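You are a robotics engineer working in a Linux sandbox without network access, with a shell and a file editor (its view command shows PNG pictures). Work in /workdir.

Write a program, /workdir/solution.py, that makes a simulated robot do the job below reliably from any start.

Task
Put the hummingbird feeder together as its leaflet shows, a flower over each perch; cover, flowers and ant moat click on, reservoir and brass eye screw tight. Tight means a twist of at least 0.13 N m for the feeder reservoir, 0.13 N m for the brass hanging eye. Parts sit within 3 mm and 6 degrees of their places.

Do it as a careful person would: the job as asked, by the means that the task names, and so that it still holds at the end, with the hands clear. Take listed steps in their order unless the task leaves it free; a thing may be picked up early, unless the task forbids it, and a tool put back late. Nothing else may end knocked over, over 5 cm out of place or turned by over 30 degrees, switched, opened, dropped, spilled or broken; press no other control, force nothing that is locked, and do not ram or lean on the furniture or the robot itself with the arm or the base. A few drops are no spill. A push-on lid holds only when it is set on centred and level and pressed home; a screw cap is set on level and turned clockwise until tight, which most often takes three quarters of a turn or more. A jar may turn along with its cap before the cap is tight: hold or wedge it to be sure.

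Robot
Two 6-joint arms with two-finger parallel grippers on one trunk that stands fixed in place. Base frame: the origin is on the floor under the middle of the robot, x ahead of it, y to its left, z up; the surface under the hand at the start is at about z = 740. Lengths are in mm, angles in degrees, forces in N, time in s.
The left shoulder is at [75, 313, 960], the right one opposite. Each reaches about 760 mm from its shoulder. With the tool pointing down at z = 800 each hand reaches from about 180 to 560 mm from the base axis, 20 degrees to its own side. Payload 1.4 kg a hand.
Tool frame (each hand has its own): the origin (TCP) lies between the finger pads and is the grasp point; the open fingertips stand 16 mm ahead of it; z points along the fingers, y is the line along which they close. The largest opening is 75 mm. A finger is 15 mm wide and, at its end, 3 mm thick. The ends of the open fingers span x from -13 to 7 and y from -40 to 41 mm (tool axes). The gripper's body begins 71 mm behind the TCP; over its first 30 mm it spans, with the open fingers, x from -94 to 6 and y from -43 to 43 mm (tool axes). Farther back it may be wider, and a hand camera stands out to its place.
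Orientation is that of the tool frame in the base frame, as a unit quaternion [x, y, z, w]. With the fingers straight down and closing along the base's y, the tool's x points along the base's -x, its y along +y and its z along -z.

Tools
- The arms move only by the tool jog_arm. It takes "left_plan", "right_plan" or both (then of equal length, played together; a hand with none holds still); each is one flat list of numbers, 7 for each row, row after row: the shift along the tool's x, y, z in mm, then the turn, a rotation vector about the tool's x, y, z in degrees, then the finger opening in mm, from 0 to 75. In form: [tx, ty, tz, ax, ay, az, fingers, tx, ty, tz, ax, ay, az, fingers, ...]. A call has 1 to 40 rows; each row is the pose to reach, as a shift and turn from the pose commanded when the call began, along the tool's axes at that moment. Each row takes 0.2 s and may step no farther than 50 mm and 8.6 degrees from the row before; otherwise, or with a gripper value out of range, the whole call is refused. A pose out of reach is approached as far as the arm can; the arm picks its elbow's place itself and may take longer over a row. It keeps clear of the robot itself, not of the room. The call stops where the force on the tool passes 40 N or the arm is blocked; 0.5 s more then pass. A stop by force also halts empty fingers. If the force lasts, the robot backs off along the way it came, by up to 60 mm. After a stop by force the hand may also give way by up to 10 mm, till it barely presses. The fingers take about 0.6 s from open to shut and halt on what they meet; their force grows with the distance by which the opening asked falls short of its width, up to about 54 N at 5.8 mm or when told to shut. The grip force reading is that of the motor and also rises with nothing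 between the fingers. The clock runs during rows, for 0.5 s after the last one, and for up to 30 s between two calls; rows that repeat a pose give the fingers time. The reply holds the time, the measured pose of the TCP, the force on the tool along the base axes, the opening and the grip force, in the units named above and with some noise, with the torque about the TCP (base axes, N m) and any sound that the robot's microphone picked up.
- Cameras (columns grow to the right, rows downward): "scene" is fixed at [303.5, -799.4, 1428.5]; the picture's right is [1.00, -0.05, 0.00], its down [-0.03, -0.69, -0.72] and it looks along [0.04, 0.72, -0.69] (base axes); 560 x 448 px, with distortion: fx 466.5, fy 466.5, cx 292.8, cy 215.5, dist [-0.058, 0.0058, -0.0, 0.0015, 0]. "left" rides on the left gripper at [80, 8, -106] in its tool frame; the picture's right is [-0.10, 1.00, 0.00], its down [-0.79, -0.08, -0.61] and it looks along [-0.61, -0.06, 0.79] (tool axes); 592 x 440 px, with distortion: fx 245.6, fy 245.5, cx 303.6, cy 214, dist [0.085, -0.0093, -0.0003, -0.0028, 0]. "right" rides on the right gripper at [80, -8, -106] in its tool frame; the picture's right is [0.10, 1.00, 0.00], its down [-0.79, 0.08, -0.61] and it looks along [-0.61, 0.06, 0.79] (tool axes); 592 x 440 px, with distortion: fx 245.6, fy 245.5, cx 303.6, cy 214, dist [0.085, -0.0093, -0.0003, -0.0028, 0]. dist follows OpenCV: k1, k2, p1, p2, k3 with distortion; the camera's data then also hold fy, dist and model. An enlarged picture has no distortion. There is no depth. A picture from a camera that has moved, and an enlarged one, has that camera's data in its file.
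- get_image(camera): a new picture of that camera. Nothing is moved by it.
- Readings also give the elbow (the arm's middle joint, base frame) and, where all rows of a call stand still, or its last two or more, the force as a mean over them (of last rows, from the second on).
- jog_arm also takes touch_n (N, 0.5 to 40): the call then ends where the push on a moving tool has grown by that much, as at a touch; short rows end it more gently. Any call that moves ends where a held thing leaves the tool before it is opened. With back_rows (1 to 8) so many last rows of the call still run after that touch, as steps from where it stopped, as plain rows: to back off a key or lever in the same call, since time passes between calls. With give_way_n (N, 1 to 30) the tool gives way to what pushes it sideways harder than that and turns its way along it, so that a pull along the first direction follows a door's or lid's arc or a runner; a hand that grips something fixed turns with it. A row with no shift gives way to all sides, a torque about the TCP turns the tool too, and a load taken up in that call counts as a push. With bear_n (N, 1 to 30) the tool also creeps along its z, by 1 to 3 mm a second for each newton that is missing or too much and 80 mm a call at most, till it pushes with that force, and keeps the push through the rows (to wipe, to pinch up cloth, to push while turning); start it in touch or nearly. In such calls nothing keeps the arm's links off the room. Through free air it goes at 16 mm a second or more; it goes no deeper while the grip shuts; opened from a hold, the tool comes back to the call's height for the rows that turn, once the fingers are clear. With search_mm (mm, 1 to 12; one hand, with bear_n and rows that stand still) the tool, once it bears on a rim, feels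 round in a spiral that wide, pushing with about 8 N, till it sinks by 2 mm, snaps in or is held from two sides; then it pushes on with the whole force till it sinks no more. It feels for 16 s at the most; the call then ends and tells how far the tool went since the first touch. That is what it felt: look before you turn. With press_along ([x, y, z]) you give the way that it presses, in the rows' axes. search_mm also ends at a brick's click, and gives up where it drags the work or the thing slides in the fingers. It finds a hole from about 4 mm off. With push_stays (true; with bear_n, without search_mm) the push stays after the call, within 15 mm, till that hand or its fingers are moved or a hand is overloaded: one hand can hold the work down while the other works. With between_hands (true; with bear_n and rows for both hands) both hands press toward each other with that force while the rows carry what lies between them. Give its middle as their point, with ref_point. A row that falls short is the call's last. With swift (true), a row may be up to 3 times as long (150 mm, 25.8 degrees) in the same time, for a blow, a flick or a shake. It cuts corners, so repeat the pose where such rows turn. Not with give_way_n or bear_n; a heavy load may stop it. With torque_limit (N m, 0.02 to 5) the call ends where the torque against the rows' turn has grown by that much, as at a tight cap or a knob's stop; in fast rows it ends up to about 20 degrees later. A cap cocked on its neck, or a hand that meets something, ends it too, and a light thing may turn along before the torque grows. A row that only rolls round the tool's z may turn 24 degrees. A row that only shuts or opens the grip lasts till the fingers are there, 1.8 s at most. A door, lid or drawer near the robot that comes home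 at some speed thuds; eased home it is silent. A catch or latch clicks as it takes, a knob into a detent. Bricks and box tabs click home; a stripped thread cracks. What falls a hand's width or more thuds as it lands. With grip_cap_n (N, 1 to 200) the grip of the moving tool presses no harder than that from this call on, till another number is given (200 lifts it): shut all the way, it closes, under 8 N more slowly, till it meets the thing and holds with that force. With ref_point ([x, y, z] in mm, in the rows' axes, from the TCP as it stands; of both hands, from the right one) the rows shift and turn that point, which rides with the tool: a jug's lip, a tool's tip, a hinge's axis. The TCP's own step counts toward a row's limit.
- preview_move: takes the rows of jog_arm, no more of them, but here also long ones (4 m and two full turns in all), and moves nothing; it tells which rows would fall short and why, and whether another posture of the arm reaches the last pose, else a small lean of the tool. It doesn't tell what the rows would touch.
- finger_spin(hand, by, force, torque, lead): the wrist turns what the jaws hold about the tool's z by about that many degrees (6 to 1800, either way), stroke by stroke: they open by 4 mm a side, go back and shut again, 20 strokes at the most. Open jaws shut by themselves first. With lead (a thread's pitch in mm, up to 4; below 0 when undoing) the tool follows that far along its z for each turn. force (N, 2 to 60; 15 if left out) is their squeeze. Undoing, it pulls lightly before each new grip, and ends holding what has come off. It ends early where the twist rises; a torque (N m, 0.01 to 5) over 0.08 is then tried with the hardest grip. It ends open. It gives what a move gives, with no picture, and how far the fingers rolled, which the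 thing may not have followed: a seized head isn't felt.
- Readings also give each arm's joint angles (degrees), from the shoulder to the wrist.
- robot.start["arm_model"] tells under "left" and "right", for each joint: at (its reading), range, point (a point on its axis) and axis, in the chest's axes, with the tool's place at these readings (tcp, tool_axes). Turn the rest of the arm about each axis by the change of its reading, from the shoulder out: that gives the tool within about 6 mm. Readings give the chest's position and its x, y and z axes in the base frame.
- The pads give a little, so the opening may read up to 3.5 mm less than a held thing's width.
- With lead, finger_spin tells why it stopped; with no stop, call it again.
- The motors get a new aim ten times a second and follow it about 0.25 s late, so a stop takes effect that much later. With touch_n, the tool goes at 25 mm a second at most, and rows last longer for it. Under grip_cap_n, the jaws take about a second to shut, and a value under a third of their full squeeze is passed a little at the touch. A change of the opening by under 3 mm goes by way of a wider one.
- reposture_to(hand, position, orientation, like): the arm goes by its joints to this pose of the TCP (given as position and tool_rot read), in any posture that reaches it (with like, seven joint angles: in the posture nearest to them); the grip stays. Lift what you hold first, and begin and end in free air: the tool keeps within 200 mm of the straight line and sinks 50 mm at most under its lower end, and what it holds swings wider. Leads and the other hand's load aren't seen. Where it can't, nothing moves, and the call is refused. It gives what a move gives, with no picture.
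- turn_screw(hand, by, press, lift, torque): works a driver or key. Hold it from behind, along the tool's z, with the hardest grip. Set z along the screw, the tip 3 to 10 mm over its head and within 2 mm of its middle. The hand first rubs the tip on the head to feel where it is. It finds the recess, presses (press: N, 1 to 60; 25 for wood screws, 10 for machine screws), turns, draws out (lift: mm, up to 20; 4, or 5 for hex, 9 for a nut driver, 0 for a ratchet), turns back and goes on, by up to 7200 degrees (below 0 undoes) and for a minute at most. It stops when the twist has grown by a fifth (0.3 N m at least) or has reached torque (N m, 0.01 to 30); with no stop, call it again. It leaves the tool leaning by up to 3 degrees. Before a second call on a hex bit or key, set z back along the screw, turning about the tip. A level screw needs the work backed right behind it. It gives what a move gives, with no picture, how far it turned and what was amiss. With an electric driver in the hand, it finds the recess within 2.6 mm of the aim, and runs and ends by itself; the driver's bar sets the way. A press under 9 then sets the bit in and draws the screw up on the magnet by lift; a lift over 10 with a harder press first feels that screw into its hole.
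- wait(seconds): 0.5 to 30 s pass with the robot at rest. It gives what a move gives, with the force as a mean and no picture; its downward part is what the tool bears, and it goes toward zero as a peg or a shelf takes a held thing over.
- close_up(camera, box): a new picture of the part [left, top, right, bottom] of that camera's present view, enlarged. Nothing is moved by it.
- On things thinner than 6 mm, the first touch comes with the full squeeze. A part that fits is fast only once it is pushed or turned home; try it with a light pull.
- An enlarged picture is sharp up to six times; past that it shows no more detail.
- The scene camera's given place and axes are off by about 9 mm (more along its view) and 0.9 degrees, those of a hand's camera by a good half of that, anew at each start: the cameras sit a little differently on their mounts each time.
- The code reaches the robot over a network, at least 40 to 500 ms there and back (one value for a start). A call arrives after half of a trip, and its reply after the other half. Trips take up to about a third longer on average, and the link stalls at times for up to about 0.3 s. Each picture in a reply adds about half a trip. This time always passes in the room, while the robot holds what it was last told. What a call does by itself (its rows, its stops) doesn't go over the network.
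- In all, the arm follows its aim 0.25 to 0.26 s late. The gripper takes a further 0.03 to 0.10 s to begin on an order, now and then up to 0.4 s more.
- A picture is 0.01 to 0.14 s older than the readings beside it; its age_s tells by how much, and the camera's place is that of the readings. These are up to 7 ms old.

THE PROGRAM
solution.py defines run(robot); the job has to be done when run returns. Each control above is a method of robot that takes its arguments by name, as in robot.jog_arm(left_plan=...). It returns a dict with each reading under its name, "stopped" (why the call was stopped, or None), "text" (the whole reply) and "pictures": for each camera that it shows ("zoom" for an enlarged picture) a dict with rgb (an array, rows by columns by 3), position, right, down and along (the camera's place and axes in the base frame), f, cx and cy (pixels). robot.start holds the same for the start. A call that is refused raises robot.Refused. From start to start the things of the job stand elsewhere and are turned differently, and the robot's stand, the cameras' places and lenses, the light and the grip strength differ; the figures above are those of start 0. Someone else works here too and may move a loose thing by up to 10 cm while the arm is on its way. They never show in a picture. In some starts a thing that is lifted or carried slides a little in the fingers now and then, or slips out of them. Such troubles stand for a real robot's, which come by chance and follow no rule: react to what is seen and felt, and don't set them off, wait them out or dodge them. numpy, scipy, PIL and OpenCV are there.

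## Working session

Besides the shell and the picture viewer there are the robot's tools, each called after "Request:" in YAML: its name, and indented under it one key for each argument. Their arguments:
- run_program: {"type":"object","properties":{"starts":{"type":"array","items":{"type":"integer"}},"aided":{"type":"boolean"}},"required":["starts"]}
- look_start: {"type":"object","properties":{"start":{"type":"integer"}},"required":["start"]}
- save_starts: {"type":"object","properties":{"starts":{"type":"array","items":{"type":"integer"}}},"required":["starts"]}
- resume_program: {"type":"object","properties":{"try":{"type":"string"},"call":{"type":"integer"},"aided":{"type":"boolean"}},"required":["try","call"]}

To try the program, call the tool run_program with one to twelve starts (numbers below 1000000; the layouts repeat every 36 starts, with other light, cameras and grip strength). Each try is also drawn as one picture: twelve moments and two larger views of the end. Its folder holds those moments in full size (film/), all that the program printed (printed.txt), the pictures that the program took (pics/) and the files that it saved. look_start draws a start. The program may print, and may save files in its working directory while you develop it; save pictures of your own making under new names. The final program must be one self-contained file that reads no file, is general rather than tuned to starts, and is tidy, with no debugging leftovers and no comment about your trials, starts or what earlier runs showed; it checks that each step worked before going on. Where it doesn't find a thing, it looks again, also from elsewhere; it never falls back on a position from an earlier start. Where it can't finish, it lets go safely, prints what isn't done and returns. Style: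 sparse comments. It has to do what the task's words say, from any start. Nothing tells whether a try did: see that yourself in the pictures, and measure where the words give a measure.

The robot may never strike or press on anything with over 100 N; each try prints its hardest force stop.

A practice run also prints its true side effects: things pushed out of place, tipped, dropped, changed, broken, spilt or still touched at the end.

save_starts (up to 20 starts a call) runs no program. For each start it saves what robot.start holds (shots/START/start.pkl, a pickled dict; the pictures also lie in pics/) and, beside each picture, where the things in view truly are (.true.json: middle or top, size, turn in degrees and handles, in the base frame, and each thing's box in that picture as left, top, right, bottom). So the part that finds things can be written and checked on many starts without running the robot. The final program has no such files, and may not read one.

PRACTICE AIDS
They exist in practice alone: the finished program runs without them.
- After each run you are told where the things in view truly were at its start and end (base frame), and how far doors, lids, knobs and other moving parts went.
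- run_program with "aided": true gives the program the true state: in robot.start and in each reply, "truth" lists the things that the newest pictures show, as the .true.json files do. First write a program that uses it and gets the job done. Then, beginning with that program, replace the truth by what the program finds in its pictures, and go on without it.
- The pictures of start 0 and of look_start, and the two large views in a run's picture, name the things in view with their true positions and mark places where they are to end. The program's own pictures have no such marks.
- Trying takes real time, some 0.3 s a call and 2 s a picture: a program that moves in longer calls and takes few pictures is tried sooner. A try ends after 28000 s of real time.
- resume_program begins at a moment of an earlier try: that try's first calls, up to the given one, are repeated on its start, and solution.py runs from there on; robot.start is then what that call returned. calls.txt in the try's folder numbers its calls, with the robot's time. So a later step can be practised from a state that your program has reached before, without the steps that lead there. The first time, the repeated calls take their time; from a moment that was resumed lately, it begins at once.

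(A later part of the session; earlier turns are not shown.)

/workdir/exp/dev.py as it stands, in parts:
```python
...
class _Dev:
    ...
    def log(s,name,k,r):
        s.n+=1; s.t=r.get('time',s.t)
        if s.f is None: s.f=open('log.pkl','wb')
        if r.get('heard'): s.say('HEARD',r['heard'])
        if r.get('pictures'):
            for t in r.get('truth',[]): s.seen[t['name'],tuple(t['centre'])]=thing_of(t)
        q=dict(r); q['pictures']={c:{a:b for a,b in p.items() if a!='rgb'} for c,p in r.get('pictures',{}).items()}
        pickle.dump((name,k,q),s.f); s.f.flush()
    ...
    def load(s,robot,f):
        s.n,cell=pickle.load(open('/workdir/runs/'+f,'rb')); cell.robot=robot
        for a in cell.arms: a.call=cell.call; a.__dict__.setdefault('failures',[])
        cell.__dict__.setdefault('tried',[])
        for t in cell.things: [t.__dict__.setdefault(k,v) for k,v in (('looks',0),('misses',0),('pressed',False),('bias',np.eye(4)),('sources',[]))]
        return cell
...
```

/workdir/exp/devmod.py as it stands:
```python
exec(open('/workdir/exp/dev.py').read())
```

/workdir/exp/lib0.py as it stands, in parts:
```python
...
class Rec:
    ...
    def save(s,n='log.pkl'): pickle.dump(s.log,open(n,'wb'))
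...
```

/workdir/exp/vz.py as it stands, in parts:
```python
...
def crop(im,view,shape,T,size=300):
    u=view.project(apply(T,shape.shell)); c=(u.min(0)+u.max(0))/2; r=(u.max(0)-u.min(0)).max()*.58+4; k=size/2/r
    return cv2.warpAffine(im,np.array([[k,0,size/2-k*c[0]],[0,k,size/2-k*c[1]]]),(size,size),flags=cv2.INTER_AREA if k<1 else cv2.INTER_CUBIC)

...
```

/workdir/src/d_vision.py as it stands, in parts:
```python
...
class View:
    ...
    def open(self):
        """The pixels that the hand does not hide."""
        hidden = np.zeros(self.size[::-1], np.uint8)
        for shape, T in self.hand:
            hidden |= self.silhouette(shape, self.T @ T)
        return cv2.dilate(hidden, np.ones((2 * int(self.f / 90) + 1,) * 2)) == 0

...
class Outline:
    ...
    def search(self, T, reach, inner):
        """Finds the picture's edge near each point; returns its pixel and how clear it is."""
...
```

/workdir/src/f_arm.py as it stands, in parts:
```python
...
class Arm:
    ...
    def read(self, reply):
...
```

```bash
cd /workdir; python3 - <<'E'
for run in ('053_start598',):
    L=[l.split() for l in open(f'/workdir/runs/{run}/calls.txt')]
    s='';last=0
    for n,t,_,name in L:
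        t=float(t)
        if t<500: continue
        if int(t//25)!=last: s+='\n%4d #%s '%(t,n); last=int(t//25)
        s+={'reposture_to':'R','jog_arm':'j','close_up':'c','get_image':'G'}.get(name,'?')
    print(s)
E
sed -n 548,590p runs/053_start478/calls.txt | tr '\n' ';'; echo; grep -h "pressed" runs/0[45]*/printed.txt | head -50
```

```text
 501 #414 RjcjjcjjjjjjcRRjccjjcjj
 525 #437 jjjccjjjjccRRjcRjRjc
 551 #457 jjcjjjjjjjcRRjccjjcjjjj
 575 #480 jjjjjjjjjjjccRRjcR
 600 #498 jRjcjjcjjjjcRjccjjcjjj
 625 #520 jjjjjjjjjjjjjccRRjc
 650 #539 jRjcjjcjjjjjjjcRjccjjjjc
 675 #563 jjjjjjjjjjjjjjjjjcc
 701 #582 jRjccjjcjjjjjjjjjccjj
 725 #603 jjjjjjjjjjjjjccjRjcc
 751 #623 jcjjjjjjjjjjcjjjjjj
 776 #642 jjjjccjjjjjjjjjccjjj
 800 #662 jjjjjjjjjjjjjccjjj
 825 #680 jccRjRjcjjjjjjjjjjRR
 851 #700 jcjRjcjjcjjjjcRRjcj
 875 #719 jjjjjRjcRRjcjjcjjj
 900 #737 jcRRjccjjcjjjjjjjjjjj
 925 #758 jjjccRjcjRjcjjcjjjjjjc
 952 #780 RRjccjjcjjjjjjjjjjjccR
 976 #802 RjcRjcjRRjGRjGRjGRjGRjG
1000 #825 RRjGRjGRjGRjGRjGRRjccc
1028 #847 RjcRjcRjcRjcjRRjGRjG
1050 #867 RjGRjGRjGRRjGRjGRjGRjGRjG
1076 #892 RRjcccRjcRjcRjcjjc
1101 #910 jjjjcRRjccjjccjjjjjjj
1125 #931 jjjcjjjcjjj
1151 #942 jjjcjjjcjjj
1175 #953 jjjcjjjcjjjj
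1200 #965 jjjcjjjcjjjj
1225 #977 jjjjjcjjRRjcRjcjjcjj
1250 #997 jjjjcRRjccjjjcjjjjjjjj
1276 #1019 jjjjjjccRRjcjRjcjcjj
1301 #1039 jjjjjcRjccjjjccjjjjjj
1325 #1060 jjjjjjcjjjccjjjj
1353 #1076 jjjcjjjccjjj
1377 #1088 jjjcjjjccjjjjjj
1404 #1103 jjjcjjjccjjjjj
1429 #1117 jjjcjjjccjjjj
1452 #1130 jjjcjjjccjjjjj
1475 #1144 jjcjjccjjjjj
1500 #1156 jjcccjjjRRRjcjjjjjjRR
1526 #1177 jcccccRjcccccjR
548 591.9 s jog_arm;549 592.1 s close_up;550 594.4 s reposture_to;551 595.4 s reposture_to;552 596.4 s jog_arm;553 596.5 s close_up;554 596.7 s close_up;555 598.3 s jog_arm;556 598.4 s close_up;557 599.6 s jog_arm;558 600.7 s jog_arm;559 601.7 s jog_arm;560 602.8 s jog_arm;561 604.2 s jog_arm;562 605.6 s jog_arm;563 607.1 s jog_arm;564 608.5 s jog_arm;565 610.1 s jog_arm;566 611.5 s jog_arm;567 612.8 s jog_arm;568 613.6 s reposture_to;569 614.8 s jog_arm;570 616.0 s jog_arm;571 617.0 s reposture_to;572 618.2 s jog_arm;573 619.6 s jog_arm;574 620.6 s reposture_to;575 622.2 s reposture_to;576 623.2 s jog_arm;577 623.4 s close_up;578 624.9 s jog_arm;579 626.0 s jog_arm;580 627.0 s jog_arm;581 629.9 s jog_arm;582 631.1 s jog_arm;583 631.9 s jog_arm;584 633.5 s jog_arm;585 634.9 s reposture_to;586 636.1 s reposture_to;587 637.1 s jog_arm;588 637.3 s get_image;589 638.5 s reposture_to;590 639.5 s jog_arm;
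```

```bash
cd /workdir; python3 -c "
from PIL import Image
im=Image.open('runs/053_start598/film.png')
b=[(760,250,870,330),(1090,250,1200,330),(130,450,240,530),(445,450,555,530),(770,440,880,520)]
out=Image.new('RGB',(1650,800))
for i,x in enumerate(b):
    c=im.crop(x); c=c.resize((c.width*5,c.height*5),Image.LANCZOS); out.paste(c,((i%3)*550,(i//3)*400))
out.save('tmp/z598.png')
"; python3 - <<'E'
import glob,re,collections
# flower pushes in the logging runs
rows=[]
for f in sorted(glob.glob('/workdir/runs/0[45]*/printed.txt')):
    kind=None; cur=[]
    for l in open(f,errors='ignore'):
        if '=====' in l:
            if kind=='flower' and cur: rows.append((f.split('/')[-2],cur))
            kind=l.split()[-1]; cur=[]
        elif kind=='flower' and re.search(r' (push|home\?|down) ',' '+l): cur.append(l.strip())
print(len(rows))
c=collections.Counter()
for r,cur in rows:
    p=[x for x in cur if ' push ' in ' '+x]
    key=(len(p), p[-1].split()[-1] if p else None)
    c[key]+=1
    if len(p)>=3 or any('home' in x for x in cur): print(r); print('\n'.join('   '+x for x in cur))
print(c)
E
```

```text
0
Counter()
```

View /workdir/tmp/z598.png

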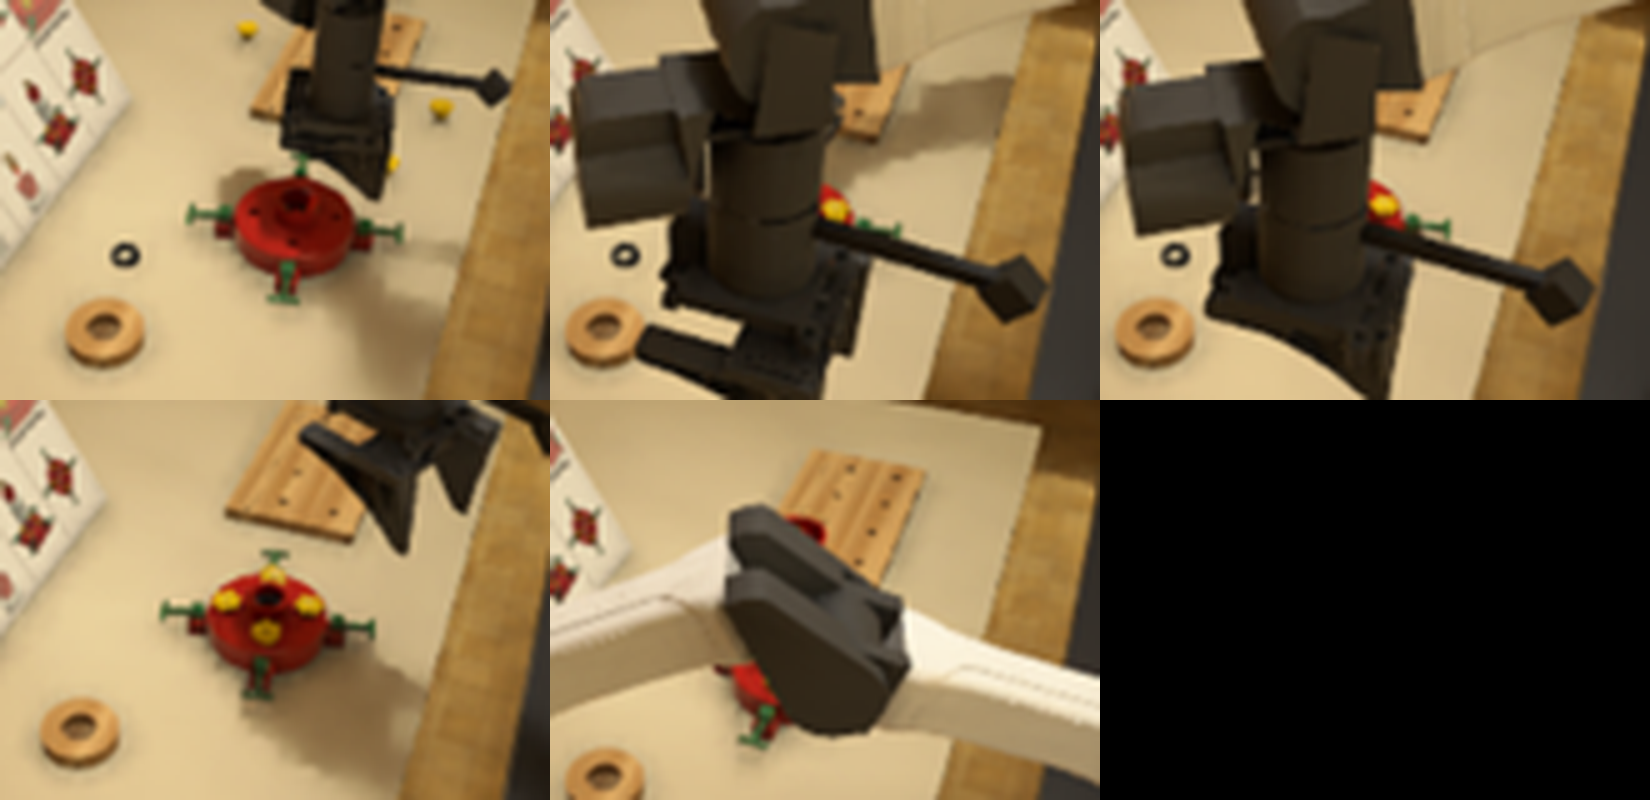

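```bash
cd /workdir; ls -la runs/052_start150 runs/050_start85 | head -40; cat exp/show.py; cat exp/pk.py | head -30; cat exp/ed.py; cat build.py
```

```text
runs/050_start85:
total 127764
drwxr-xr-x   3 agent agent    4096 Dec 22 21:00 .
drwxr-xr-x 172 agent agent    4096 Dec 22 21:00 ..
-rw-r--r--   1 agent agent   29117 Jan  1  1970 calls.txt
drwxr-xr-x   2 agent agent   12288 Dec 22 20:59 dbg
-rw-r--r--   1 agent agent 1201038 Jan  1  1970 film.png
-rw-r--r--   1 agent agent 5671718 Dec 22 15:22 log.pkl
-rw-r--r--   1 agent agent     184 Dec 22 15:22 printed.txt
-rw-r--r--   1 agent agent   63095 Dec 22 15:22 say.txt
-rw-r--r--   1 agent agent  148066 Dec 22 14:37 solution.py
-rw-r--r--   1 agent agent 8244213 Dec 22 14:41 state_119.pkl
-rw-r--r--   1 agent agent 8267163 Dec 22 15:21 state_1310.pkl
-rw-r--r--   1 agent agent 8267156 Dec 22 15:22 state_1333.pkl
-rw-r--r--   1 agent agent 8247053 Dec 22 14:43 state_187.pkl
-rw-r--r--   1 agent agent 8252866 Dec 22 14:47 state_314.pkl
-rw-r--r--   1 agent agent 8253249 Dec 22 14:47 state_338.pkl
-rw-r--r--   1 agent agent 8254236 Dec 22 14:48 state_380.pkl
-rw-r--r--   1 agent agent 8256409 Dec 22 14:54 state_559.pkl
-rw-r--r--   1 agent agent 8256804 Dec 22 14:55 state_598.pkl
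-rw-r--r--   1 agent agent 8258303 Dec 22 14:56 state_650.pkl
-rw-r--r--   1 agent agent 8260574 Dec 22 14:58 state_724.pkl
-rw-r--r--   1 agent agent 8039306 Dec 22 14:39 state_79.pkl
-rw-r--r--   1 agent agent 8262685 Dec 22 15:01 state_796.pkl
-rw-r--r--   1 agent agent 8264957 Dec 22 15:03 state_864.pkl
-rw-r--r--   1 agent agent 8267077 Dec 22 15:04 state_902.pkl

runs/052_start150:
total 93932
drwxr-xr-x   3 agent agent    4096 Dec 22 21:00 .
drwxr-xr-x 172 agent agent    4096 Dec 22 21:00 ..
-rw-r--r--   1 agent agent   20493 Jan  1  1970 calls.txt
drwxr-xr-x   2 agent agent   12288 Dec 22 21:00 dbg
-rw-r--r--   1 agent agent 1194703 Jan  1  1970 film.png
-rw-r--r--   1 agent agent 4129234 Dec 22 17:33 log.pkl
-rw-r--r--   1 agent agent     122 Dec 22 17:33 printed.txt
-rw-r--r--   1 agent agent   43806 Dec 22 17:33 say.txt
-rw-r--r--   1 agent agent  148841 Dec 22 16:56 solution.py
-rw-r--r--   1 agent agent 8244755 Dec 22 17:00 state_132.pkl
-rw-r--r--   1 agent agent 8245300 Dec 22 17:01 state_153.pkl
import sys,re
# show.py run from to [pattern-to-drop]
d=sys.argv[1]; a=int(sys.argv[2]); b=int(sys.argv[3]); drop=sys.argv[4] if len(sys.argv)>4 else 'guess|found|fit locate|mount|errors'
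for l in open('/workdir/runs/%s/say.txt'%d):
    m=re.match(r'\[(\d+) ',l)
    if m and a<=int(m.group(1))<=b and not re.search(drop,l):
        l=re.sub(r'^\[(\d+) \d+s \d+c\]',r'\1',l.rstrip()); l=l.replace('np.float64','').replace('array','').replace('score ','').replace('shown ','')
        l=re.sub(r'(?<=\d\.\d)\d(?=[^\[]*\])','',l); l=re.sub(r' +',' ',l).replace('[ ','[').replace(' ]',']')
        print(l[:200])
import sys,re,glob
for d in sorted(sum([glob.glob('/workdir/runs/'+p) for p in sys.argv[1:]],[])):
    plan=None; n=0; out=[]
    for l in open(d+'/say.txt'):
        m=re.search(r'plan (\w+) .*cost ([\d.]+) (\w+) lean (-?\d+) w ([\d.]+) open [\d.]+ tool (\d+) > (\d+)',l)
        if m: plan=m.groups(); n=0
        if ' peck ' in l: n+=1
        if (' down ' in l or 'did not find' in l) and plan: out.append('%s(%s,c%.0f):%d%s'%(plan[0][:2],plan[3],float(plan[1]),n,'X' if 'did not' in l else ''))
    print(d.split('/')[-1][4:],' '.join(out))
def sub(f,a,b,n=1):
    f='/workdir/'+f if not f.startswith('/') else f
    s=open(f).read(); assert s.count(a)>=1,('missing',f,a); assert n==0 or s.count(a)==n,('count',s.count(a),a); open(f,'w').write(s.replace(a,b))
def cut(f,a,b,new):
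    """replaces from the start of a up to (not including) b"""
    f='/workdir/'+f; s=open(f).read(); i=s.index(a); j=s.index(b,i+1) if b else len(s); open(f,'w').write(s[:i]+new+s[j:])
import glob,re,sys
s=''
for f in sorted(glob.glob('/workdir/src/*.py')):
    s+=''.join(l for l in open(f) if not l.rstrip().endswith('# dev')).rstrip('\n')+'\n\n\n'
s=s.rstrip('\n')+'\n'
assert 'DEV' not in s
compile(s,'solution','exec')
open(sys.argv[1] if len(sys.argv)>1 else '/workdir/solution.py','w').write(s)
print(len(s.split('\n')),'lines; longest',max(map(len,s.split('\n'))))
```

```bash
cd /workdir; python3 - <<'E'
import glob,re,collections
rows=[]
for f in sorted(glob.glob('/workdir/runs/0[45]*/say.txt')):
    kind=None; cur=[]
    for l in open(f,errors='ignore'):
        if '=====' in l:
            if kind=='flower' and cur: rows.append((f.split('/')[-2],cur))
            kind=l.split()[-1]; cur=[]
        elif kind=='flower' and re.search(r'\] (push|home\?|down|pressed|plan flower|peck) ',l): cur.append(re.sub(r' +',' ',re.sub(r'(?<=\d\.\d)\d+','',l.strip())))
print(len(rows))
c=collections.Counter()
for r,cur in rows:
    p=[x for x in cur if '] push ' in x]
    key=(len(p), p[-1].split()[-1] if p else None)
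    c[key]+=1
    if len(p)>=3 or any('home' in x or 'pressed' in x for x in cur): print(r); print('\n'.join('   '+x[:190] for x in cur if 'peck' not in x))
print(c)
for r,cur in rows[-6:]: print(r); print('\n'.join('   '+x[:230] for x in cur))
E
grep -h "pressed" runs/0[345]*/say.txt | cut -c1-160 | tail -40
```

```text
253
046_start36
   [1191 1737s 179c] plan flower [ 341. -396. 751.] tilt 0 cost 2.5 right lean 0 w 27 open 49 tool 0 > 0
   [1224 1783s 181c] down [ 0.4 -0.5 2.9 -0.5 -0.5 0.0] [1.4 0.4 6.2]
   [1225 1785s 181c] push 12 [-0.3 -1.7 -0.0 -0.6 -0.5 0.0] [ 0.1 1.1 11.9] 0
   [1226 1787s 181c] push 18 [-0.3 -2.4 -1.3 -0.8 -0.5 0.0] [-0.4 0. 18.9] 0
   [1227 1789s 181c] push 25 [-2.1 -6.1 -6.9 -1.6 -0.2 0.1 ] [-1.7 0.1 26.7] 0
   [1230 1789s 183c] home? True [ 4.9 -2.2 -3.3 -6.8 -10.6 -0.9]
   [1410 2107s 258c] pressed perch [-2.6 2.0 -1.9 0.4 0.6 -0.0] [ 0.4 -2.6 22.4] 0
   [1423 2128s 259c] pressed flower [-8.2 4.5 3.8 1.0 1.6 0.1 ] [ 0.2 -1.3 21. ] 0
047_start37
   [713 856s 211c] plan flower [ 439. -581. 751.] tilt 0 cost 3.2 right lean -10 w 27 open 49 tool 10 > 10
   [749 895s 214c] down [-0.3 -1.9 6.1 -0.9 -0.0 0.1] [-0.4 -0.4 6.9]
   [750 897s 214c] push 12 [-0.8 -2.1 4.7 -1.0 0.0 0.1] [-0.4 0. 12.8] 0
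   [752 900s 214c] push 18 [-1.8 -1.6 3.3 -0.9 0.1 0.2] [ 0. 1.6 21.7] 0
   [754 902s 214c] push 25 [-3.3 -2.8 0.6 -1.1 0.5 0.2] [-1.2 -0.3 25.5] 0
   [757 904s 214c] home? True [-0.2 -3.0 8.7 -0.7 -0.3 -0.0]
   [777 926s 216c] down [-1. -0.3 3.0 -0.3 0.0 -0.0] [0.7 0.7 5.6]
   [778 928s 216c] push 12 [-1.7 -0.3 -3.0 -0.3 0.2 -0.0] [ 0.8 2. 12.1] 1
049_start87
   [687 953s 90c] plan flower [ 622. -501. 751.] tilt 0 cost 27.1 right lean -40 w 27 open 49 tool 40 > 40 d 11
   [721 1010s 91c] down [-0.5 0.1 3.4 0.0 0.8 0.4] [-0.7 -0.8 3.1]
   [788 1112s 106c] pressed flower [-0.6 1.1 -0.0 -0.3 0.0 0.2] [-0.1 0. 22.1] 0
050_start118
   [494 473s 37c] plan flower [516. 1. 750.] tilt 0 cost 4.0 right lean -20 w 27 open 49 tool 20 > 20 d 11
   [528 510s 38c] down [-0.0 -0.1 2.9 0.1 0.7 -0.3] [ 0. -0.1 5.9]
   [529 511s 38c] push 12 [-0.7 -0.5 -0.0 0.0 0.9 -0.3] [ 0.6 -0.3 11.3] 0
   [531 514s 38c] push 18 [-1.3 -0.8 -1.6 0.0 1.0 -0.3] [ 1.5 0.8 19.5] 0
   [533 516s 38c] push 25 [-3.6 -2.7 -4.0 -0.2 1.4 -0.3] [-0.4 0.2 24.2] 0
   [536 518s 38c] home? True [ 0.2 -0.3 1.7 0.4 0.4 0.7]
   [553 536s 39c] pressed flower [-5.8 -5.3 2.9 -1.0 1.1 -0.1 ] [-1. 0.5 11.2] 1
Counter({(1, '1'): 215, (0, None): 21, (2, '1'): 12, (3, '0'): 2, (4, '1'): 1, (2, '0'): 1, (1, '0'): 1})
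052_start224
   [621 758s 51c] plan flower [ 639. -239. 751.] tilt 0 cost 9.1 right lean 30 w 27 open 49 tool 30 > 30 d 11
   [652 802s 52c] peck flower [0. 0.] rise -0.0 [1.2 1.4 3.5] [ 0.2 0.1 -0.1] [ 0.2 0.0 -1.5] [ 0.1 -0.0 -1.7 ] [-1.1 0.1 -4.7] F [0.4 1.2 7.5]
   [653 804s 52c] down [-0.2 0.2 4.7 0.5 0.1 0.0] [-1.2 -0.4 6.7]
   [654 806s 52c] push 12 [-1.9 -0.5 -1.2 0.5 0.6 0.0] [ 1.9 -0.3 10.7] 1
052_start224
   [665 819s 54c] plan flower [ 408. -548. 751.] tilt 0 cost 0.9 right lean 0 w 27 open 49 tool 0 > 0 d 8
   [691 849s 55c] peck flower [0. 0.] rise -0.0 [1.8 0.7 4.3 ] [0.5 0.1 0.9] [-0.5 -0.2 -1.6] [-0.6 -0.2 -1.9] [-1.1 -1.0 -5.7] F [-0.5 -0.5 7.4]
   [692 851s 55c] down [-0.5 -0.7 3.1 -0.1 0.0 -0.0] [0.8 0.6 7.1]
   [693 853s 55c] push 12 [-1.0 -1. -1.3 -0.2 0.2 -0.0] [ 0. 0.5 12.3] 1
052_start34
   [415 437s 30c] plan flower [283. 3. 751.] tilt 0 cost 1.4 right lean 0 w 27 open 49 tool 0 > 0 d 8
   [446 472s 31c] peck flower [0. 0.] rise -0.0 [0.7 0.4 2.5] [ 0.2 -0. 0.8] [ 0.2 -0.0 0.6] [ 0.1 -0.0 -0.4] [ 0.4 0.1 -1.1] [ 0.4 0.1 -2.6] [-0.0 -0.9 -5.2] F [ 1. -0.4 7.5]
   [447 473s 31c] down [ 0.5 -0.4 3.7 -0.3 -0.8 0.1] [-0.4 0.1 6.8]
   [448 475s 31c] push 12 [-0.1 -1.3 0.5 -0.4 -0.7 0.1] [ 0.8 0.7 12.4] 0
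052_start34
   [458 484s 45c] plan flower [ 508. -228. 751.] tilt 180 cost 33.8 right lean 20 w 9 open 31 tool 20 > 59 VIA [340. 287.] d 13.5
   [485 524s 54c] plan flower [ 244. -299. 756.] tilt 110 cost 20.9 right lean -90 w 27 open 49 tool 21 > 33 VIA [240. -58.] d 11
   [495 542s 60c] plan flower [ 244. -301. 750.] tilt 72 cost 15.2 right lean 50 w 27 open 49 tool 22 > 50 d 11
   [512 563s 66c] plan flower [ 244. -299. 753.] tilt 88 cost 26.3 right lean -100 w 27 open 49 tool 12 > 12 VIA [242. -60.] d 8
   [544 601s 81c] plan flower [245. -52. 754.] tilt 90 cost 33.3 right lean 50 w 9 open 31 tool 41 > 53 VIA [240. -58.] d 13.5
   [579 654s 90c] plan flower [218. -63. 749.] tilt 57 cost 19.2 right lean 80 w 27 open 49 tool 24 > 24 VIA [ 278. -118.] d 8
   [605 685s 92c] plan flower [ 274. -108. 749.] tilt 58 cost 7.3 left lean 20 w 27 open 49 tool 38 > 20 d 11
   [637 719s 93c] peck flower [0. 0.] rise -0.0 [ 1.4 -2.2 5.6] [ 0.4 -0.5 1.1] [ 0.1 -0.1 0.3] [ 0.2 -0.2 0.0] [ 0.0 0.0 -0.7 ] [ 0.4 -0.3 -1.0] [-0.4 -0.2 -5.0] F [-0.3 1.5 8.4]
   [638 720s 93c] down [ 0.0 -0.4 4.0 -0.3 -0.3 0.2] [-0.1 -1.2 6. ]
   [639 722s 93c] push 12 [-0.5 -0.3 -0.8 -0.4 -0.2 0.2] [ 1.3 -2. 12.3] 1
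052_start34
   [650 732s 95c] plan flower [ 635. -265. 751.] tilt 0 cost 9.7 right lean -30 w 27 open 49 tool 30 > 30 d 11
   [680 761s 95c] peck flower [0. 0.] rise -0.0 [1.7 1.6 6.3] [0.6 0.6 0.2] [ 0.7 0.7 -0.2] [ 0.6 0.6 -1.5 ] [ 0.6 0.6 -1.5] [-0.3 0.0 -5.4] F [ 1.4 -1. 8.4]
   [681 762s 95c] down [ 0.4 0.6 3.8 -0.2 -0.5 0.1 ] [-0.7 -0.1 6.3]
   [682 764s 95c] push 12 [-1.2 -0.1 -1.8 -0.3 -0.2 0.1] [ 0. 1.9 12.3] 1
052_start34
   [692 774s 97c] plan flower [ 253. -429. 751.] tilt 0 cost 3.7 right lean -20 w 27 open 49 tool 20 > 20 d 11
   [727 809s 98c] peck flower [0. 0.] rise -0.0 [1.4 1.0 4.6 ] [-0.0 -0.2 -0.8] [-0.0 -0.2 -1.5] [ 0.0 -0.1 -1.7] [ 0.0 -0.1 -1.8] [-0.9 -1.0 -6.8] F [0.2 1.4 8.6]
   [728 810s 98c] down [-0.3 -0.5 2.4 -0.2 -0.1 -0.0] [-0.1 0.4 6.7]
   [729 812s 98c] push 12 [-1.2 -1.4 -2.8 -0.4 0.0 -0.0] [ 0.4 1.5 13.5] 1
[1168 1736s 136c] pressed cover [-0.71  0.81  0.91 -0.05 -0.01  0.01] [0.5 1.3 3.6] 1
[1211 1799s 141c] pressed cover [ 0.04 -1.07  1.46 -0.33 -0.36  0.08] [-1.5  0.7  4.7] 1
[259 310s 26c] pressed perch [-2.36  1.62 -0.6   0.43  0.2  -0.11] [ 0.4  0.3 22.6] 0
[383 462s 47c] pressed perch [-0.81  0.83  0.36  0.17 -0.14  0.07] [ 0.6 -0.9 22.5] 0
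[1358 1734s 140c] pressed cover [ 0.9   0.58  1.84 -0.11 -0.24  0.21] [-1.2  1.6  2.9] 1
[1388 1774s 142c] pressed cover [ 3.23 -2.38  2.4  -0.47 -0.83 -0.03] [-3.   0.5  4.9] 1
[1469 1892s 153c] pressed cover [ 1.1  -0.98  2.05 -0.26 -0.36 -0.15] [-2.8  1.8  1.4] 1
[1514 1947s 159c] pressed cover [ 1.44  0.67  2.92  0.04 -0.29 -0.03] [-2.9  1.3  3.7] 1
[440 494s 28c] pressed perch [-2.32 -1.52 -6.49 -0.55  0.96 -0.26] [ 0.7 -0.1 21.3] 0
[1163 1398s 78c] pressed cover [ 0.74 -0.27  1.17  0.2  -0.21  0.05] [-3.1  1.1  4.1] 1
[1206 1451s 81c] pressed cover [-0.63  1.39  1.01 -0.38  0.2   0.3 ] [-0.1  3.3  6.3] 1
[1176 1293s 67c] pressed cover [-0.15 -1.3   1.62 -0.33  0.08 -0.33] [ 0.8 -2.3  3.4] 1
[1223 1358s 69c] pressed cover [ 0.77  0.46  2.3  -0.17  0.16 -0.03] [-2.7  3.   6.4] 1
[1335 1513s 77c] pressed cover [-0.17 -0.23  1.57 -0.07 -0.17  0.03] [-0.4  0.3  2.7] 1
[790 1043s 62c] pressed cover [ 0.38 -0.6   1.31  0.29  0.09  0.04] [-2.  -3.   3.4] 1
[803 1063s 62c] pressed moat [-3.96  4.04 -6.9   1.5   1.46  0.02] [ 0.4 -0.2 20.4] 0
[848 1121s 64c] pressed cover [0.28 1.85 0.23 0.01 0.33 0.47] [-0.8  2.8  5.1] 1
[951 1310s 69c] pressed cover [-1.3  -0.2   0.13  0.03  0.08 -0.1 ] [-0.6 -3.1  4.5] 1
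[317 345s 21c] pressed perch [-0.33 -1.67 -0.8  -0.49  0.08 -0.13] [ 1.2  1.  20. ] 0
[576 653s 39c] pressed perch [-1.2   0.55 -0.33  0.17  0.13  0.06] [ 0.1 -0.9 18.5] 0
[1129 1313s 71c] pressed cover [-1.96  0.56  1.6   0.22  0.14 -0.33] [-2.7 -2.   5.7] 1
[1163 1351s 73c] pressed cover [-1.51  0.48  1.43  0.01  0.35  0.38] [1.8 1.7 6.8] 1
[1327 1549s 106c] pressed cover [ 0.67 -0.9   2.21 -0.48 -0.31 -0.09] [-3.   3.1  4.8] 1
[553 536s 39c] pressed flower [-5.81 -5.32  2.92 -1.01  1.14 -0.1 ] [-1.   0.5 11.2] 1
[1105 1199s 77c] pressed cover [-0.27  1.77  1.8   0.02  0.21  0.15] [1.2 0.6 3.7] 1
[974 1098s 60c] pressed cover [-2.13  0.13  1.83  0.25  0.02 -0.23] [-3.   1.8  3.1] 1
[460 532s 51c] pressed perch [-2.17 -2.07 -0.6  -0.2   0.64 -0.16] [ 0.6  0.6 21.4] 0
[2217 2609s 164c] pressed cover [ 0.1  -0.47  2.36  0.09 -0.4  -0.19] [-2.8  2.2  2.8] 1
[2262 2658s 168c] pressed cover [-1.03  0.58  1.19 -0.04  0.11 -0.12] [-2.7  1.2  4.1] 1
[984 1464s 72c] pressed cover [-2.57  0.95 -0.58  0.63  0.6  -0.29] [ 1.2 -1.3  7.3] 1
[1172 1266s 72c] pressed cover [-1.42  0.65  1.33 -0.44  0.54  0.32] [-3.2  3.4  6.5] 1
[1033 1445s 109c] pressed cover [-0.64  0.51 -0.91 -0.16  0.28  0.14] [-0.2 -0.6  7.1] 1
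[1308 1903s 124c] pressed cover [ 0.48 -0.48  0.84  0.06 -0.12  0.11] [1.  2.  3.9] 1
[913 1169s 63c] pressed cover [ 0.45  1.75  2.38  0.12 -0.08  0.12] [1.  1.3 3.7] 1
[962 1241s 67c] pressed cover [-0.22  2.07  1.16  0.43 -0.18  0.22] [-2.4 -2.3  3.3] 1
[1166 1312s 100c] pressed cover [-1.12  1.44  0.96  0.13  0.46  0.19] [1.1 2.1 5. ] 1
[1026 1364s 75c] pressed cover [-1.53  1.62  1.76 -0.04  0.73  0.44] [0.7 2.1 5.3] 1
[1109 1482s 83c] pressed cover [-2.63  0.97  2.74  0.26  0.26 -0.46] [-2.3 -1.5  4.5] 1
[1064 1244s 117c] pressed cover [-1.88 -0.28  2.59  0.2   0.15 -0.35] [-3.  -0.9  4.8] 1
[1106 1289s 120c] pressed cover [ 1.01 -0.8   1.9   0.13 -0.06 -0.12] [ 0.3 -3.2  3.2] 1
```

```bash
cd /workdir; cat exp/rv.py | head -40; python3 - <<'E'
import glob,re,pickle,collections
words=collections.Counter()
for f in sorted(glob.glob('/workdir/runs/0[45]*/log.pkl'))[-48:]:
    try: L=pickle.load(open(f,'rb'))
    except Exception as e: print(f,e); continue
    s='';oor=[]
    for i,e in enumerate(L):
        r=e.get('reply') if isinstance(e,dict) else (e[2] if len(e)>2 and isinstance(e[2],dict) else None)
        if not r: continue
        h=r.get('heard')
        if h:
            words[re.sub(r'[\d.]+','',str(h))[:70]]+=1
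            s+=''.join(x[0] for x in re.findall('snap|pop',str(h)))
        if 'out of reach' in r.get('text',''): oor.append(i)
    print(f.split('/')[-2],s,s.count('s')-s.count('p'),oor[:8])
print(words.most_common(20))
E
grep -n "pressed" src/*.py; grep -n "class Thing" -A32 src/g_world.py; grep -n "def working_strain" -A22 src/i_plan.py;  grep -n "def strain" -A22 src/i_plan.py; grep -n "def easiest" -A16 src/i_plan.py; grep -n "def nearness" -A8 src/i_plan.py
```

```text
import sys; sys.path.insert(0,'/workdir/exp')
from devmod import *
def views_of(run,calls,cell):
    V=load_views(run); notes={k['call']:k for name,tag,k in load_log('/workdir/runs/'+run) if name=='note' and tag=='view'}
    out=[]
    for n in calls:
        k=notes[n]; arm=[a for a in cell.arms if a.hand==k['hand']][0]
        v=view_of(V[n],arm.balance); v.T=k['T']; eye=inv(k['tool'])@k['T']
        v.hand=[(fingers(max(k['width'],0)),inv(eye)),(PALM,inv(eye))]; v.unhide(); v.arm=arm; v.bent=k['bent']; v.call=n; v.truth=V[n][2].get('truth',[]); v.tool=k['tool']; out.append(v)
    return out
def state(run,n):
    fs=sorted(int(re.findall(r'state_(\d+)',f)[0]) for f in glob.glob('/workdir/runs/%s/state_*.pkl'%run))
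    return DEV.load(None,'%s/state_%d.pkl'%(run,max([k for k in fs if k<=n],default=fs[0])))
def sheet(ims,cols=4,w=400,f='/workdir/tmp/m.png'):
    ims=[cv2.resize(i,(w,w*3//4),interpolation=cv2.INTER_AREA) for i in ims]; ims+=[0*ims[0]]*(-len(ims)%cols)
    cv2.imwrite(f,np.vstack([np.hstack(ims[i:i+cols]) for i in range(0,len(ims),cols)]))
047_start37  0 []
047_start39  0 []
047_start40  0 []
047_start41  0 []
047_start44  0 []
047_start45  0 []
047_start47  0 []
047_start49  0 []
047_start50  0 []
047_start53  0 []
047_start54  0 []
047_start55  0 []
048_start20  0 []
048_start21  0 []
048_start22  0 []
048_start23  0 []
048_start24  0 []
048_start25  0 []
048_start26  0 []
048_start27  0 []
048_start28  0 []
048_start29  0 []
048_start30  0 []
048_start31  0 []
049_start26  0 []
049_start29  0 []
049_start31  0 []
049_start57  0 []
049_start66  0 []
049_start86  0 []
049_start87  0 []
049_start89  0 []
049_start90  0 []
050_start109  0 []
050_start110  0 []
050_start111  0 []
050_start112  0 []
050_start115  0 []
050_start117  0 []
050_start118  0 []
050_start126  0 []
050_start58  0 []
050_start72  0 []
050_start85  0 []
052_start150  0 []
052_start163  0 []
052_start224  0 []
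052_start34  0 []
[]
src/g_world.py:9:        self.examined = self.firm = self.pressed = False
src/j_cell.py:320:                part.firm = part.pressed
src/l_job.py:228:        DEV.say("pressed", part.kind, gap(part.T @ spot, arm.T), arm.force, self.snaps - snaps)  # dev
src/l_job.py:231:        self.base.stay, part.firm, part.pressed = None, True, True
3:class Thing:
4-    """A part or an obstacle. Once fitted, it has a parent and a place on it."""
5-
6-    def __init__(self, kind, T):
7-        self.kind, self.pose, self.shape = kind, T, SHAPES.get(kind)
8-        self.parent = self.hand = self.stay = None
9-        self.examined = self.firm = self.pressed = False
10-        self.sources, self.bias = [], np.eye(4)
11-        self.looks = self.misses = self.turned = 0
12-
13-    @property
14-    def T(self):
15-        carrier = self.hand or self.parent
16-        return self.pose if carrier is None else carrier.T @ self.pose
17-
18-    @property
19-    def root(self):
20-        return self.parent.root if self.parent else self
21-
22-    @property
23-    def middle(self):
24-        return apply(self.T, self.shape.middle)
25-
26-    @property
27-    def foot(self):
28-        return apply(self.T, (0, 0, self.shape.shell[:, 2].min()))
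29-
30-    def put(self, T, parent=None, hand=None):
31-        carrier = hand or parent
32-        self.parent, self.hand = parent, hand
33-        self.pose = T if carrier is None else inv(carrier.T) @ T
34-
35-    def distance(self, points):
75:def working_strain(arm, T, lift):
76-    """The strain at poses T and on the way down to them."""
77-    cost = strain(arm, T)
78-    fair = np.isfinite(cost)
79-    cost[fair] = np.maximum(cost[fair], np.maximum(strain(arm, raised(T[fair], lift)), strain(arm, backed(T[fair], lift))))
80-    return cost
81-
82-
83-def easiest(options, width, things, need):
84-    """Of (cost, arm, poses) options, the cheapest arm and poses at which the hand has the room it needs."""
85-    for cost, arm, poses in sorted(options, key=lambda option: option[0]):
86-        if np.isfinite(cost) and room(poses, width, things) > need:
87-            return arm, poses
88-    raise Stuck("no hand can get there")
89-
90-
91-def viewpoint(arms, point, distance, things, turn=0.0):
92-    """An arm and a pose from which it sees a point above its fingers, turned about as wished round its line of sight."""
93-    ways, options = list(itertools.product((1, 1.35), range(-30, 61, 10), range(-120, 121, 30))), []
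94-    for arm in arms:
95-        poses = np.array([pose(rot_z(heading(point - arm.shoulder)) @ rot_y(-lean) @ rot_z(yaw) @ DOWN, point)
96-                          @ pose(p=-arm.eye[:3, 3] - far * distance * rot_y(-16)[:, 2]) for far, lean, yaw in ways])
97-        options += [(cost + ((yaw - turn) / 35) ** 2 + 15 * (far - 1) + (lean < 0), arm, [T])
59:def strain(arm, T):
60-    """What it costs an arm to work at poses T; infinite where it can't."""
61-    cost = np.full(T.shape[:-2], np.inf)
62-    fair = (T[..., 2, 2] < np.where(T[..., 2, 3] > TABLE + 190, 0.25, -0.3)) & (norm(T[..., :3, 3] - arm.shoulder, axis=-1) < 790)
63-    T = T[fair]
64-    (q, spare), lean = arm.angles(T), np.degrees(np.arccos(np.minimum(-T[:, 2, 2], 1)))
65-    near = (T[:, 0, 3] < 350) & (spare > 4)
66-    corners = carried(forward(arm.hand, q[near])[0], CORNERS[:, :3]) - UP * TABLE
67-    spare[near] *= (SOLIDS["robot"][0].distance(corners) > CORNERS[:, 3]).all(1)
68-    effort = (lean / 22) ** 2 + 2 * (lean / 48) ** 4 + np.clip(-arm.side * T[:, 1, 3] - 60, 0, None) / 40
69-    effort += np.clip(58 - q[:, 2], 0, None) ** 2 / 200
70-    effort += sum(5 * nearness(T, failure) for failure in arm.failures)
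71-    cost[fair] = np.where(spare > 4, effort + 3 * np.exp(np.minimum(4 - spare, 0) / 7), np.inf)
72-    return cost
73-
74-
75-def working_strain(arm, T, lift):
76-    """The strain at poses T and on the way down to them."""
77-    cost = strain(arm, T)
78-    fair = np.isfinite(cost)
79-    cost[fair] = np.maximum(cost[fair], np.maximum(strain(arm, raised(T[fair], lift)), strain(arm, backed(T[fair], lift))))
80-    return cost
81-
83:def easiest(options, width, things, need):
84-    """Of (cost, arm, poses) options, the cheapest arm and poses at which the hand has the room it needs."""
85-    for cost, arm, poses in sorted(options, key=lambda option: option[0]):
86-        if np.isfinite(cost) and room(poses, width, things) > need:
87-            return arm, poses
88-    raise Stuck("no hand can get there")
89-
90-
91-def viewpoint(arms, point, distance, things, turn=0.0):
92-    """An arm and a pose from which it sees a point above its fingers, turned about as wished round its line of sight."""
93-    ways, options = list(itertools.product((1, 1.35), range(-30, 61, 10), range(-120, 121, 30))), []
94-    for arm in arms:
95-        poses = np.array([pose(rot_z(heading(point - arm.shoulder)) @ rot_y(-lean) @ rot_z(yaw) @ DOWN, point)
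96-                          @ pose(p=-arm.eye[:3, 3] - far * distance * rot_y(-16)[:, 2]) for far, lean, yaw in ways])
97-        options += [(cost + ((yaw - turn) / 35) ** 2 + 15 * (far - 1) + (lean < 0), arm, [T])
98-                    for cost, T, (far, lean, yaw) in zip(strain(arm, poses), poses, ways)]
99-    arm, (T,) = easiest(options, 75, things, 25)
55:def nearness(poses, T, turn=0.55, shift=30):
56-    return np.exp(-np.sum(((poses - T) / (turn, turn, turn, shift)) ** 2, (1, 2)))
57-
58-
59-def strain(arm, T):
60-    """What it costs an arm to work at poses T; infinite where it can't."""
61-    cost = np.full(T.shape[:-2], np.inf)
62-    fair = (T[..., 2, 2] < np.where(T[..., 2, 3] > TABLE + 190, 0.25, -0.3)) & (norm(T[..., :3, 3] - arm.shoulder, axis=-1) < 790)
63-    T = T[fair]
```

```bash
cd /workdir; grep -n "def load_log" -A12 exp/devmod.py; python3 - <<'E'
import glob,re,pickle,collections
def load(f):
    out=[]
    with open(f,'rb') as h:
        while True:
            try: out.append(pickle.load(h))
            except Exception: return out
words=collections.Counter(); texts=[]
for f in sorted(glob.glob('/workdir/runs/0[45]*/log.pkl'))[-48:]:
    L=load(f)
    s='';oor=[];n=0
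    for name,a,r in L:
        if name=='note' or not isinstance(r,dict): continue
        n+=1
        h=r.get('heard')
        if h:
            words[re.sub(r'[\d.]+','',str(h))[:70]]+=1
            s+=''.join(x[0] for x in re.findall('snap|pop',str(h)))
        if 'out of reach' in r.get('text',''): oor.append(n); texts.append((f.split('/')[-2],n,[l for l in r['text'].split('\n') if 'reach' in l]))
    print(f.split('/')[-2],s,s.count('s')-s.count('p'),oor[:8],open(f.replace('log.pkl','printed.txt')).read().strip().split('\n')[-1][:50])
print(words.most_common(20))
for t in texts[:14]: print(t)
E
```

```text
047_start37 sssssspspspsps 6 [] end 1224 calls 1541 s, cpu 307
047_start39 s 1 [] end 830 calls 1587 s, cpu 443
047_start40 ssssspsspspsps 6 [] end 1348 calls 2043 s, cpu 412
047_start41 sssssspsps 6 [] end 1020 calls 1364 s, cpu 254
047_start44 ssssss 6 [] end 1144 calls 1405 s, cpu 348
047_start45 sssss 5 [841] end 1356 calls 1948 s, cpu 420
047_start47 ssssssps 6 [507, 1515] end 2070 calls 2532 s, cpu 585
047_start49 ssssspspssps 6 [] end 2017 calls 2642 s, cpu 593
047_start50 ssssspsspspsps 6 [] end 1424 calls 2085 s, cpu 377
047_start53 ssssss 6 [] end 1399 calls 1893 s, cpu 456
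047_start54 ssssspspp 3 [536, 539, 699] end 1073 calls 1576 s, cpu 401
047_start55 ssssssps 6 [1125] end 1690 calls 2316 s, cpu 427
048_start20 ssssssps 6 [] end 1082 calls 1387 s, cpu 166
048_start21 ssssspsspspspspspsps 6 [] end 2273 calls 2687 s, cpu 316
048_start22 ssssssps 6 [] end 1543 calls 2201 s, cpu 361
048_start23 ssssspsspspsps 6 [] end 1237 calls 1628 s, cpu 206
048_start24 ssssssps 6 [] end 1086 calls 1287 s, cpu 161
048_start25 sssssspsps 6 [] end 1107 calls 1399 s, cpu 156
048_start26 sssss 5 [] end 1213 calls 1776 s, cpu 339
048_start27 ssssspssps 6 [] end 1039 calls 1361 s, cpu 140
048_start28 ssssspsspsps 6 [] end 1473 calls 1941 s, cpu 192
048_start29 ssssss 6 [] end 1567 calls 1854 s, cpu 301
048_start30 sssssspsps 6 [] end 1305 calls 1746 s, cpu 212
048_start31 s 1 [] end 836 calls 1033 s, cpu 250
049_start26 ssssssps 6 [] end 1157 calls 1610 s, cpu 112
049_start29 ssssssps 6 [1095] end 1306 calls 1500 s, cpu 120
049_start31 ssssssps 6 [] end 941 calls 1055 s, cpu 74
049_start57 sssssspspspsps 6 [] end 1141 calls 1682 s, cpu 96
049_start66 ssssspsspsps 6 [] end 1140 calls 1344 s, cpu 115
049_start86 ssssssps 6 [] end 1531 calls 1812 s, cpu 163
049_start87 ssssspsspsps 6 [] end 1228 calls 1821 s, cpu 144
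049_start89 sssssspspspsps 6 [] end 1531 calls 1966 s, cpu 162
049_start90 ssssss 6 [837, 1463, 1517] end 1521 calls 1636 s, cpu 183
050_start109 sssssspsps 6 [] end 1223 calls 1468 s, cpu 83
050_start110 ssssspsspspsps 6 [995] end 1352 calls 1530 s, cpu 79
050_start111 sssssspspspsps 6 [] end 1001 calls 1370 s, cpu 74
050_start112 sssss 5 [] end 1001 calls 1108 s, cpu 100
050_start115 sssssspsps 6 [] end 1180 calls 1366 s, cpu 75
050_start117 ssssssps 6 [] end 1344 calls 1566 s, cpu 109
050_start118 ssssssps 6 [] end 1123 calls 1216 s, cpu 79
050_start126 sssssspsps 6 [427, 432, 585] end 1011 calls 1135 s, cpu 64
050_start58 ssssssps 6 [] end 1001 calls 1486 s, cpu 74
050_start72 ssssspssps 6 [] end 1189 calls 1281 s, cpu 74
050_start85 ssssspssps 6 [] end 1348 calls 1953 s, cpu 127
052_start150 sssssspspspsps 6 [] end 980 calls 1262 s, cpu 69
052_start163 ssssspsspsps 6 [] end 1183 calls 1328 s, cpu 102
052_start224 sssssspsps 6 [] end 1126 calls 1501 s, cpu 85
052_start34 ssssspsspspsps 6 [] end 1123 calls 1306 s, cpu 123
[('snap', 365), ('pop', 91), ('snap, pop', 4), ('pop, pop, thud', 1)]
('047_start45', 841, ["right hand out of reach, approached as far as the arm can: row 2 (row 2: the arm would meet the robot's body; short by 6.0 mm and 0.0 degrees)"])
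('047_start47', 507, ["right hand out of reach, approached as far as the arm can: row 1 (row 1: the arm can't take that pose from this posture; short by 0.0 mm and 4.0 degrees)"])
('047_start47', 1515, ["right hand out of reach, approached as far as the arm can: row 4 (row 4: the arm would meet the robot's body; short by 6.0 mm and 1.0 degrees)"])
('047_start54', 536, ["right hand out of reach, approached as far as the arm can: row 1 (row 1: the arm would meet the robot's body; short by 4.0 mm and 2.0 degrees)"])
('047_start54', 539, ["right hand out of reach, approached as far as the arm can: row 2 (row 2: the arm would meet the robot's body; short by 8.0 mm and 0.0 degrees)"])
('047_start54', 699, ["left hand out of reach, approached as far as the arm can: row 2 (row 2: the arm would meet the robot's body; short by 9.0 mm and 1.0 degrees)"])
('047_start55', 1125, ["right hand out of reach, approached as far as the arm can: row 1 (row 1: the arm can't take that pose from this posture; short by 0.0 mm and 3.0 degrees)"])
('049_start29', 1095, ["left hand out of reach, approached as far as the arm can: row 1 (row 1: the arm can't take that pose from this posture; short by 0.0 mm and 3.0 degrees)"])
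('049_start90', 837, ["left hand out of reach, approached as far as the arm can: row 2 (row 2: the arm would meet the robot's body; short by 4.0 mm and 0.0 degrees)"])
('049_start90', 1463, ["left hand out of reach, approached as far as the arm can: row 1 (row 1: the arm would meet the robot's body; short by 10.0 mm and 1.0 degrees)"])
('049_start90', 1517, ["left hand out of reach, approached as far as the arm can: row 1 (row 1: the arm would meet the robot's body; short by 17.0 mm and 1.0 degrees)"])
('050_start110', 995, ['left hand out of reach, approached as far as the arm can: row 3 (row 3: joint 6 at its end (1 is at the shoulder); short by 2.0 mm and 4.0 degrees)'])
('050_start126', 427, ["right hand out of reach, approached as far as the arm can: row 2 (row 2: the arm would meet the robot's body; short by 8.0 mm and 1.0 degrees)"])
('050_start126', 432, ["right hand out of reach, approached as far as the arm can: row 1 (row 1: the arm would meet the robot's body; short by 6.0 mm and 2.0 degrees)"])
```

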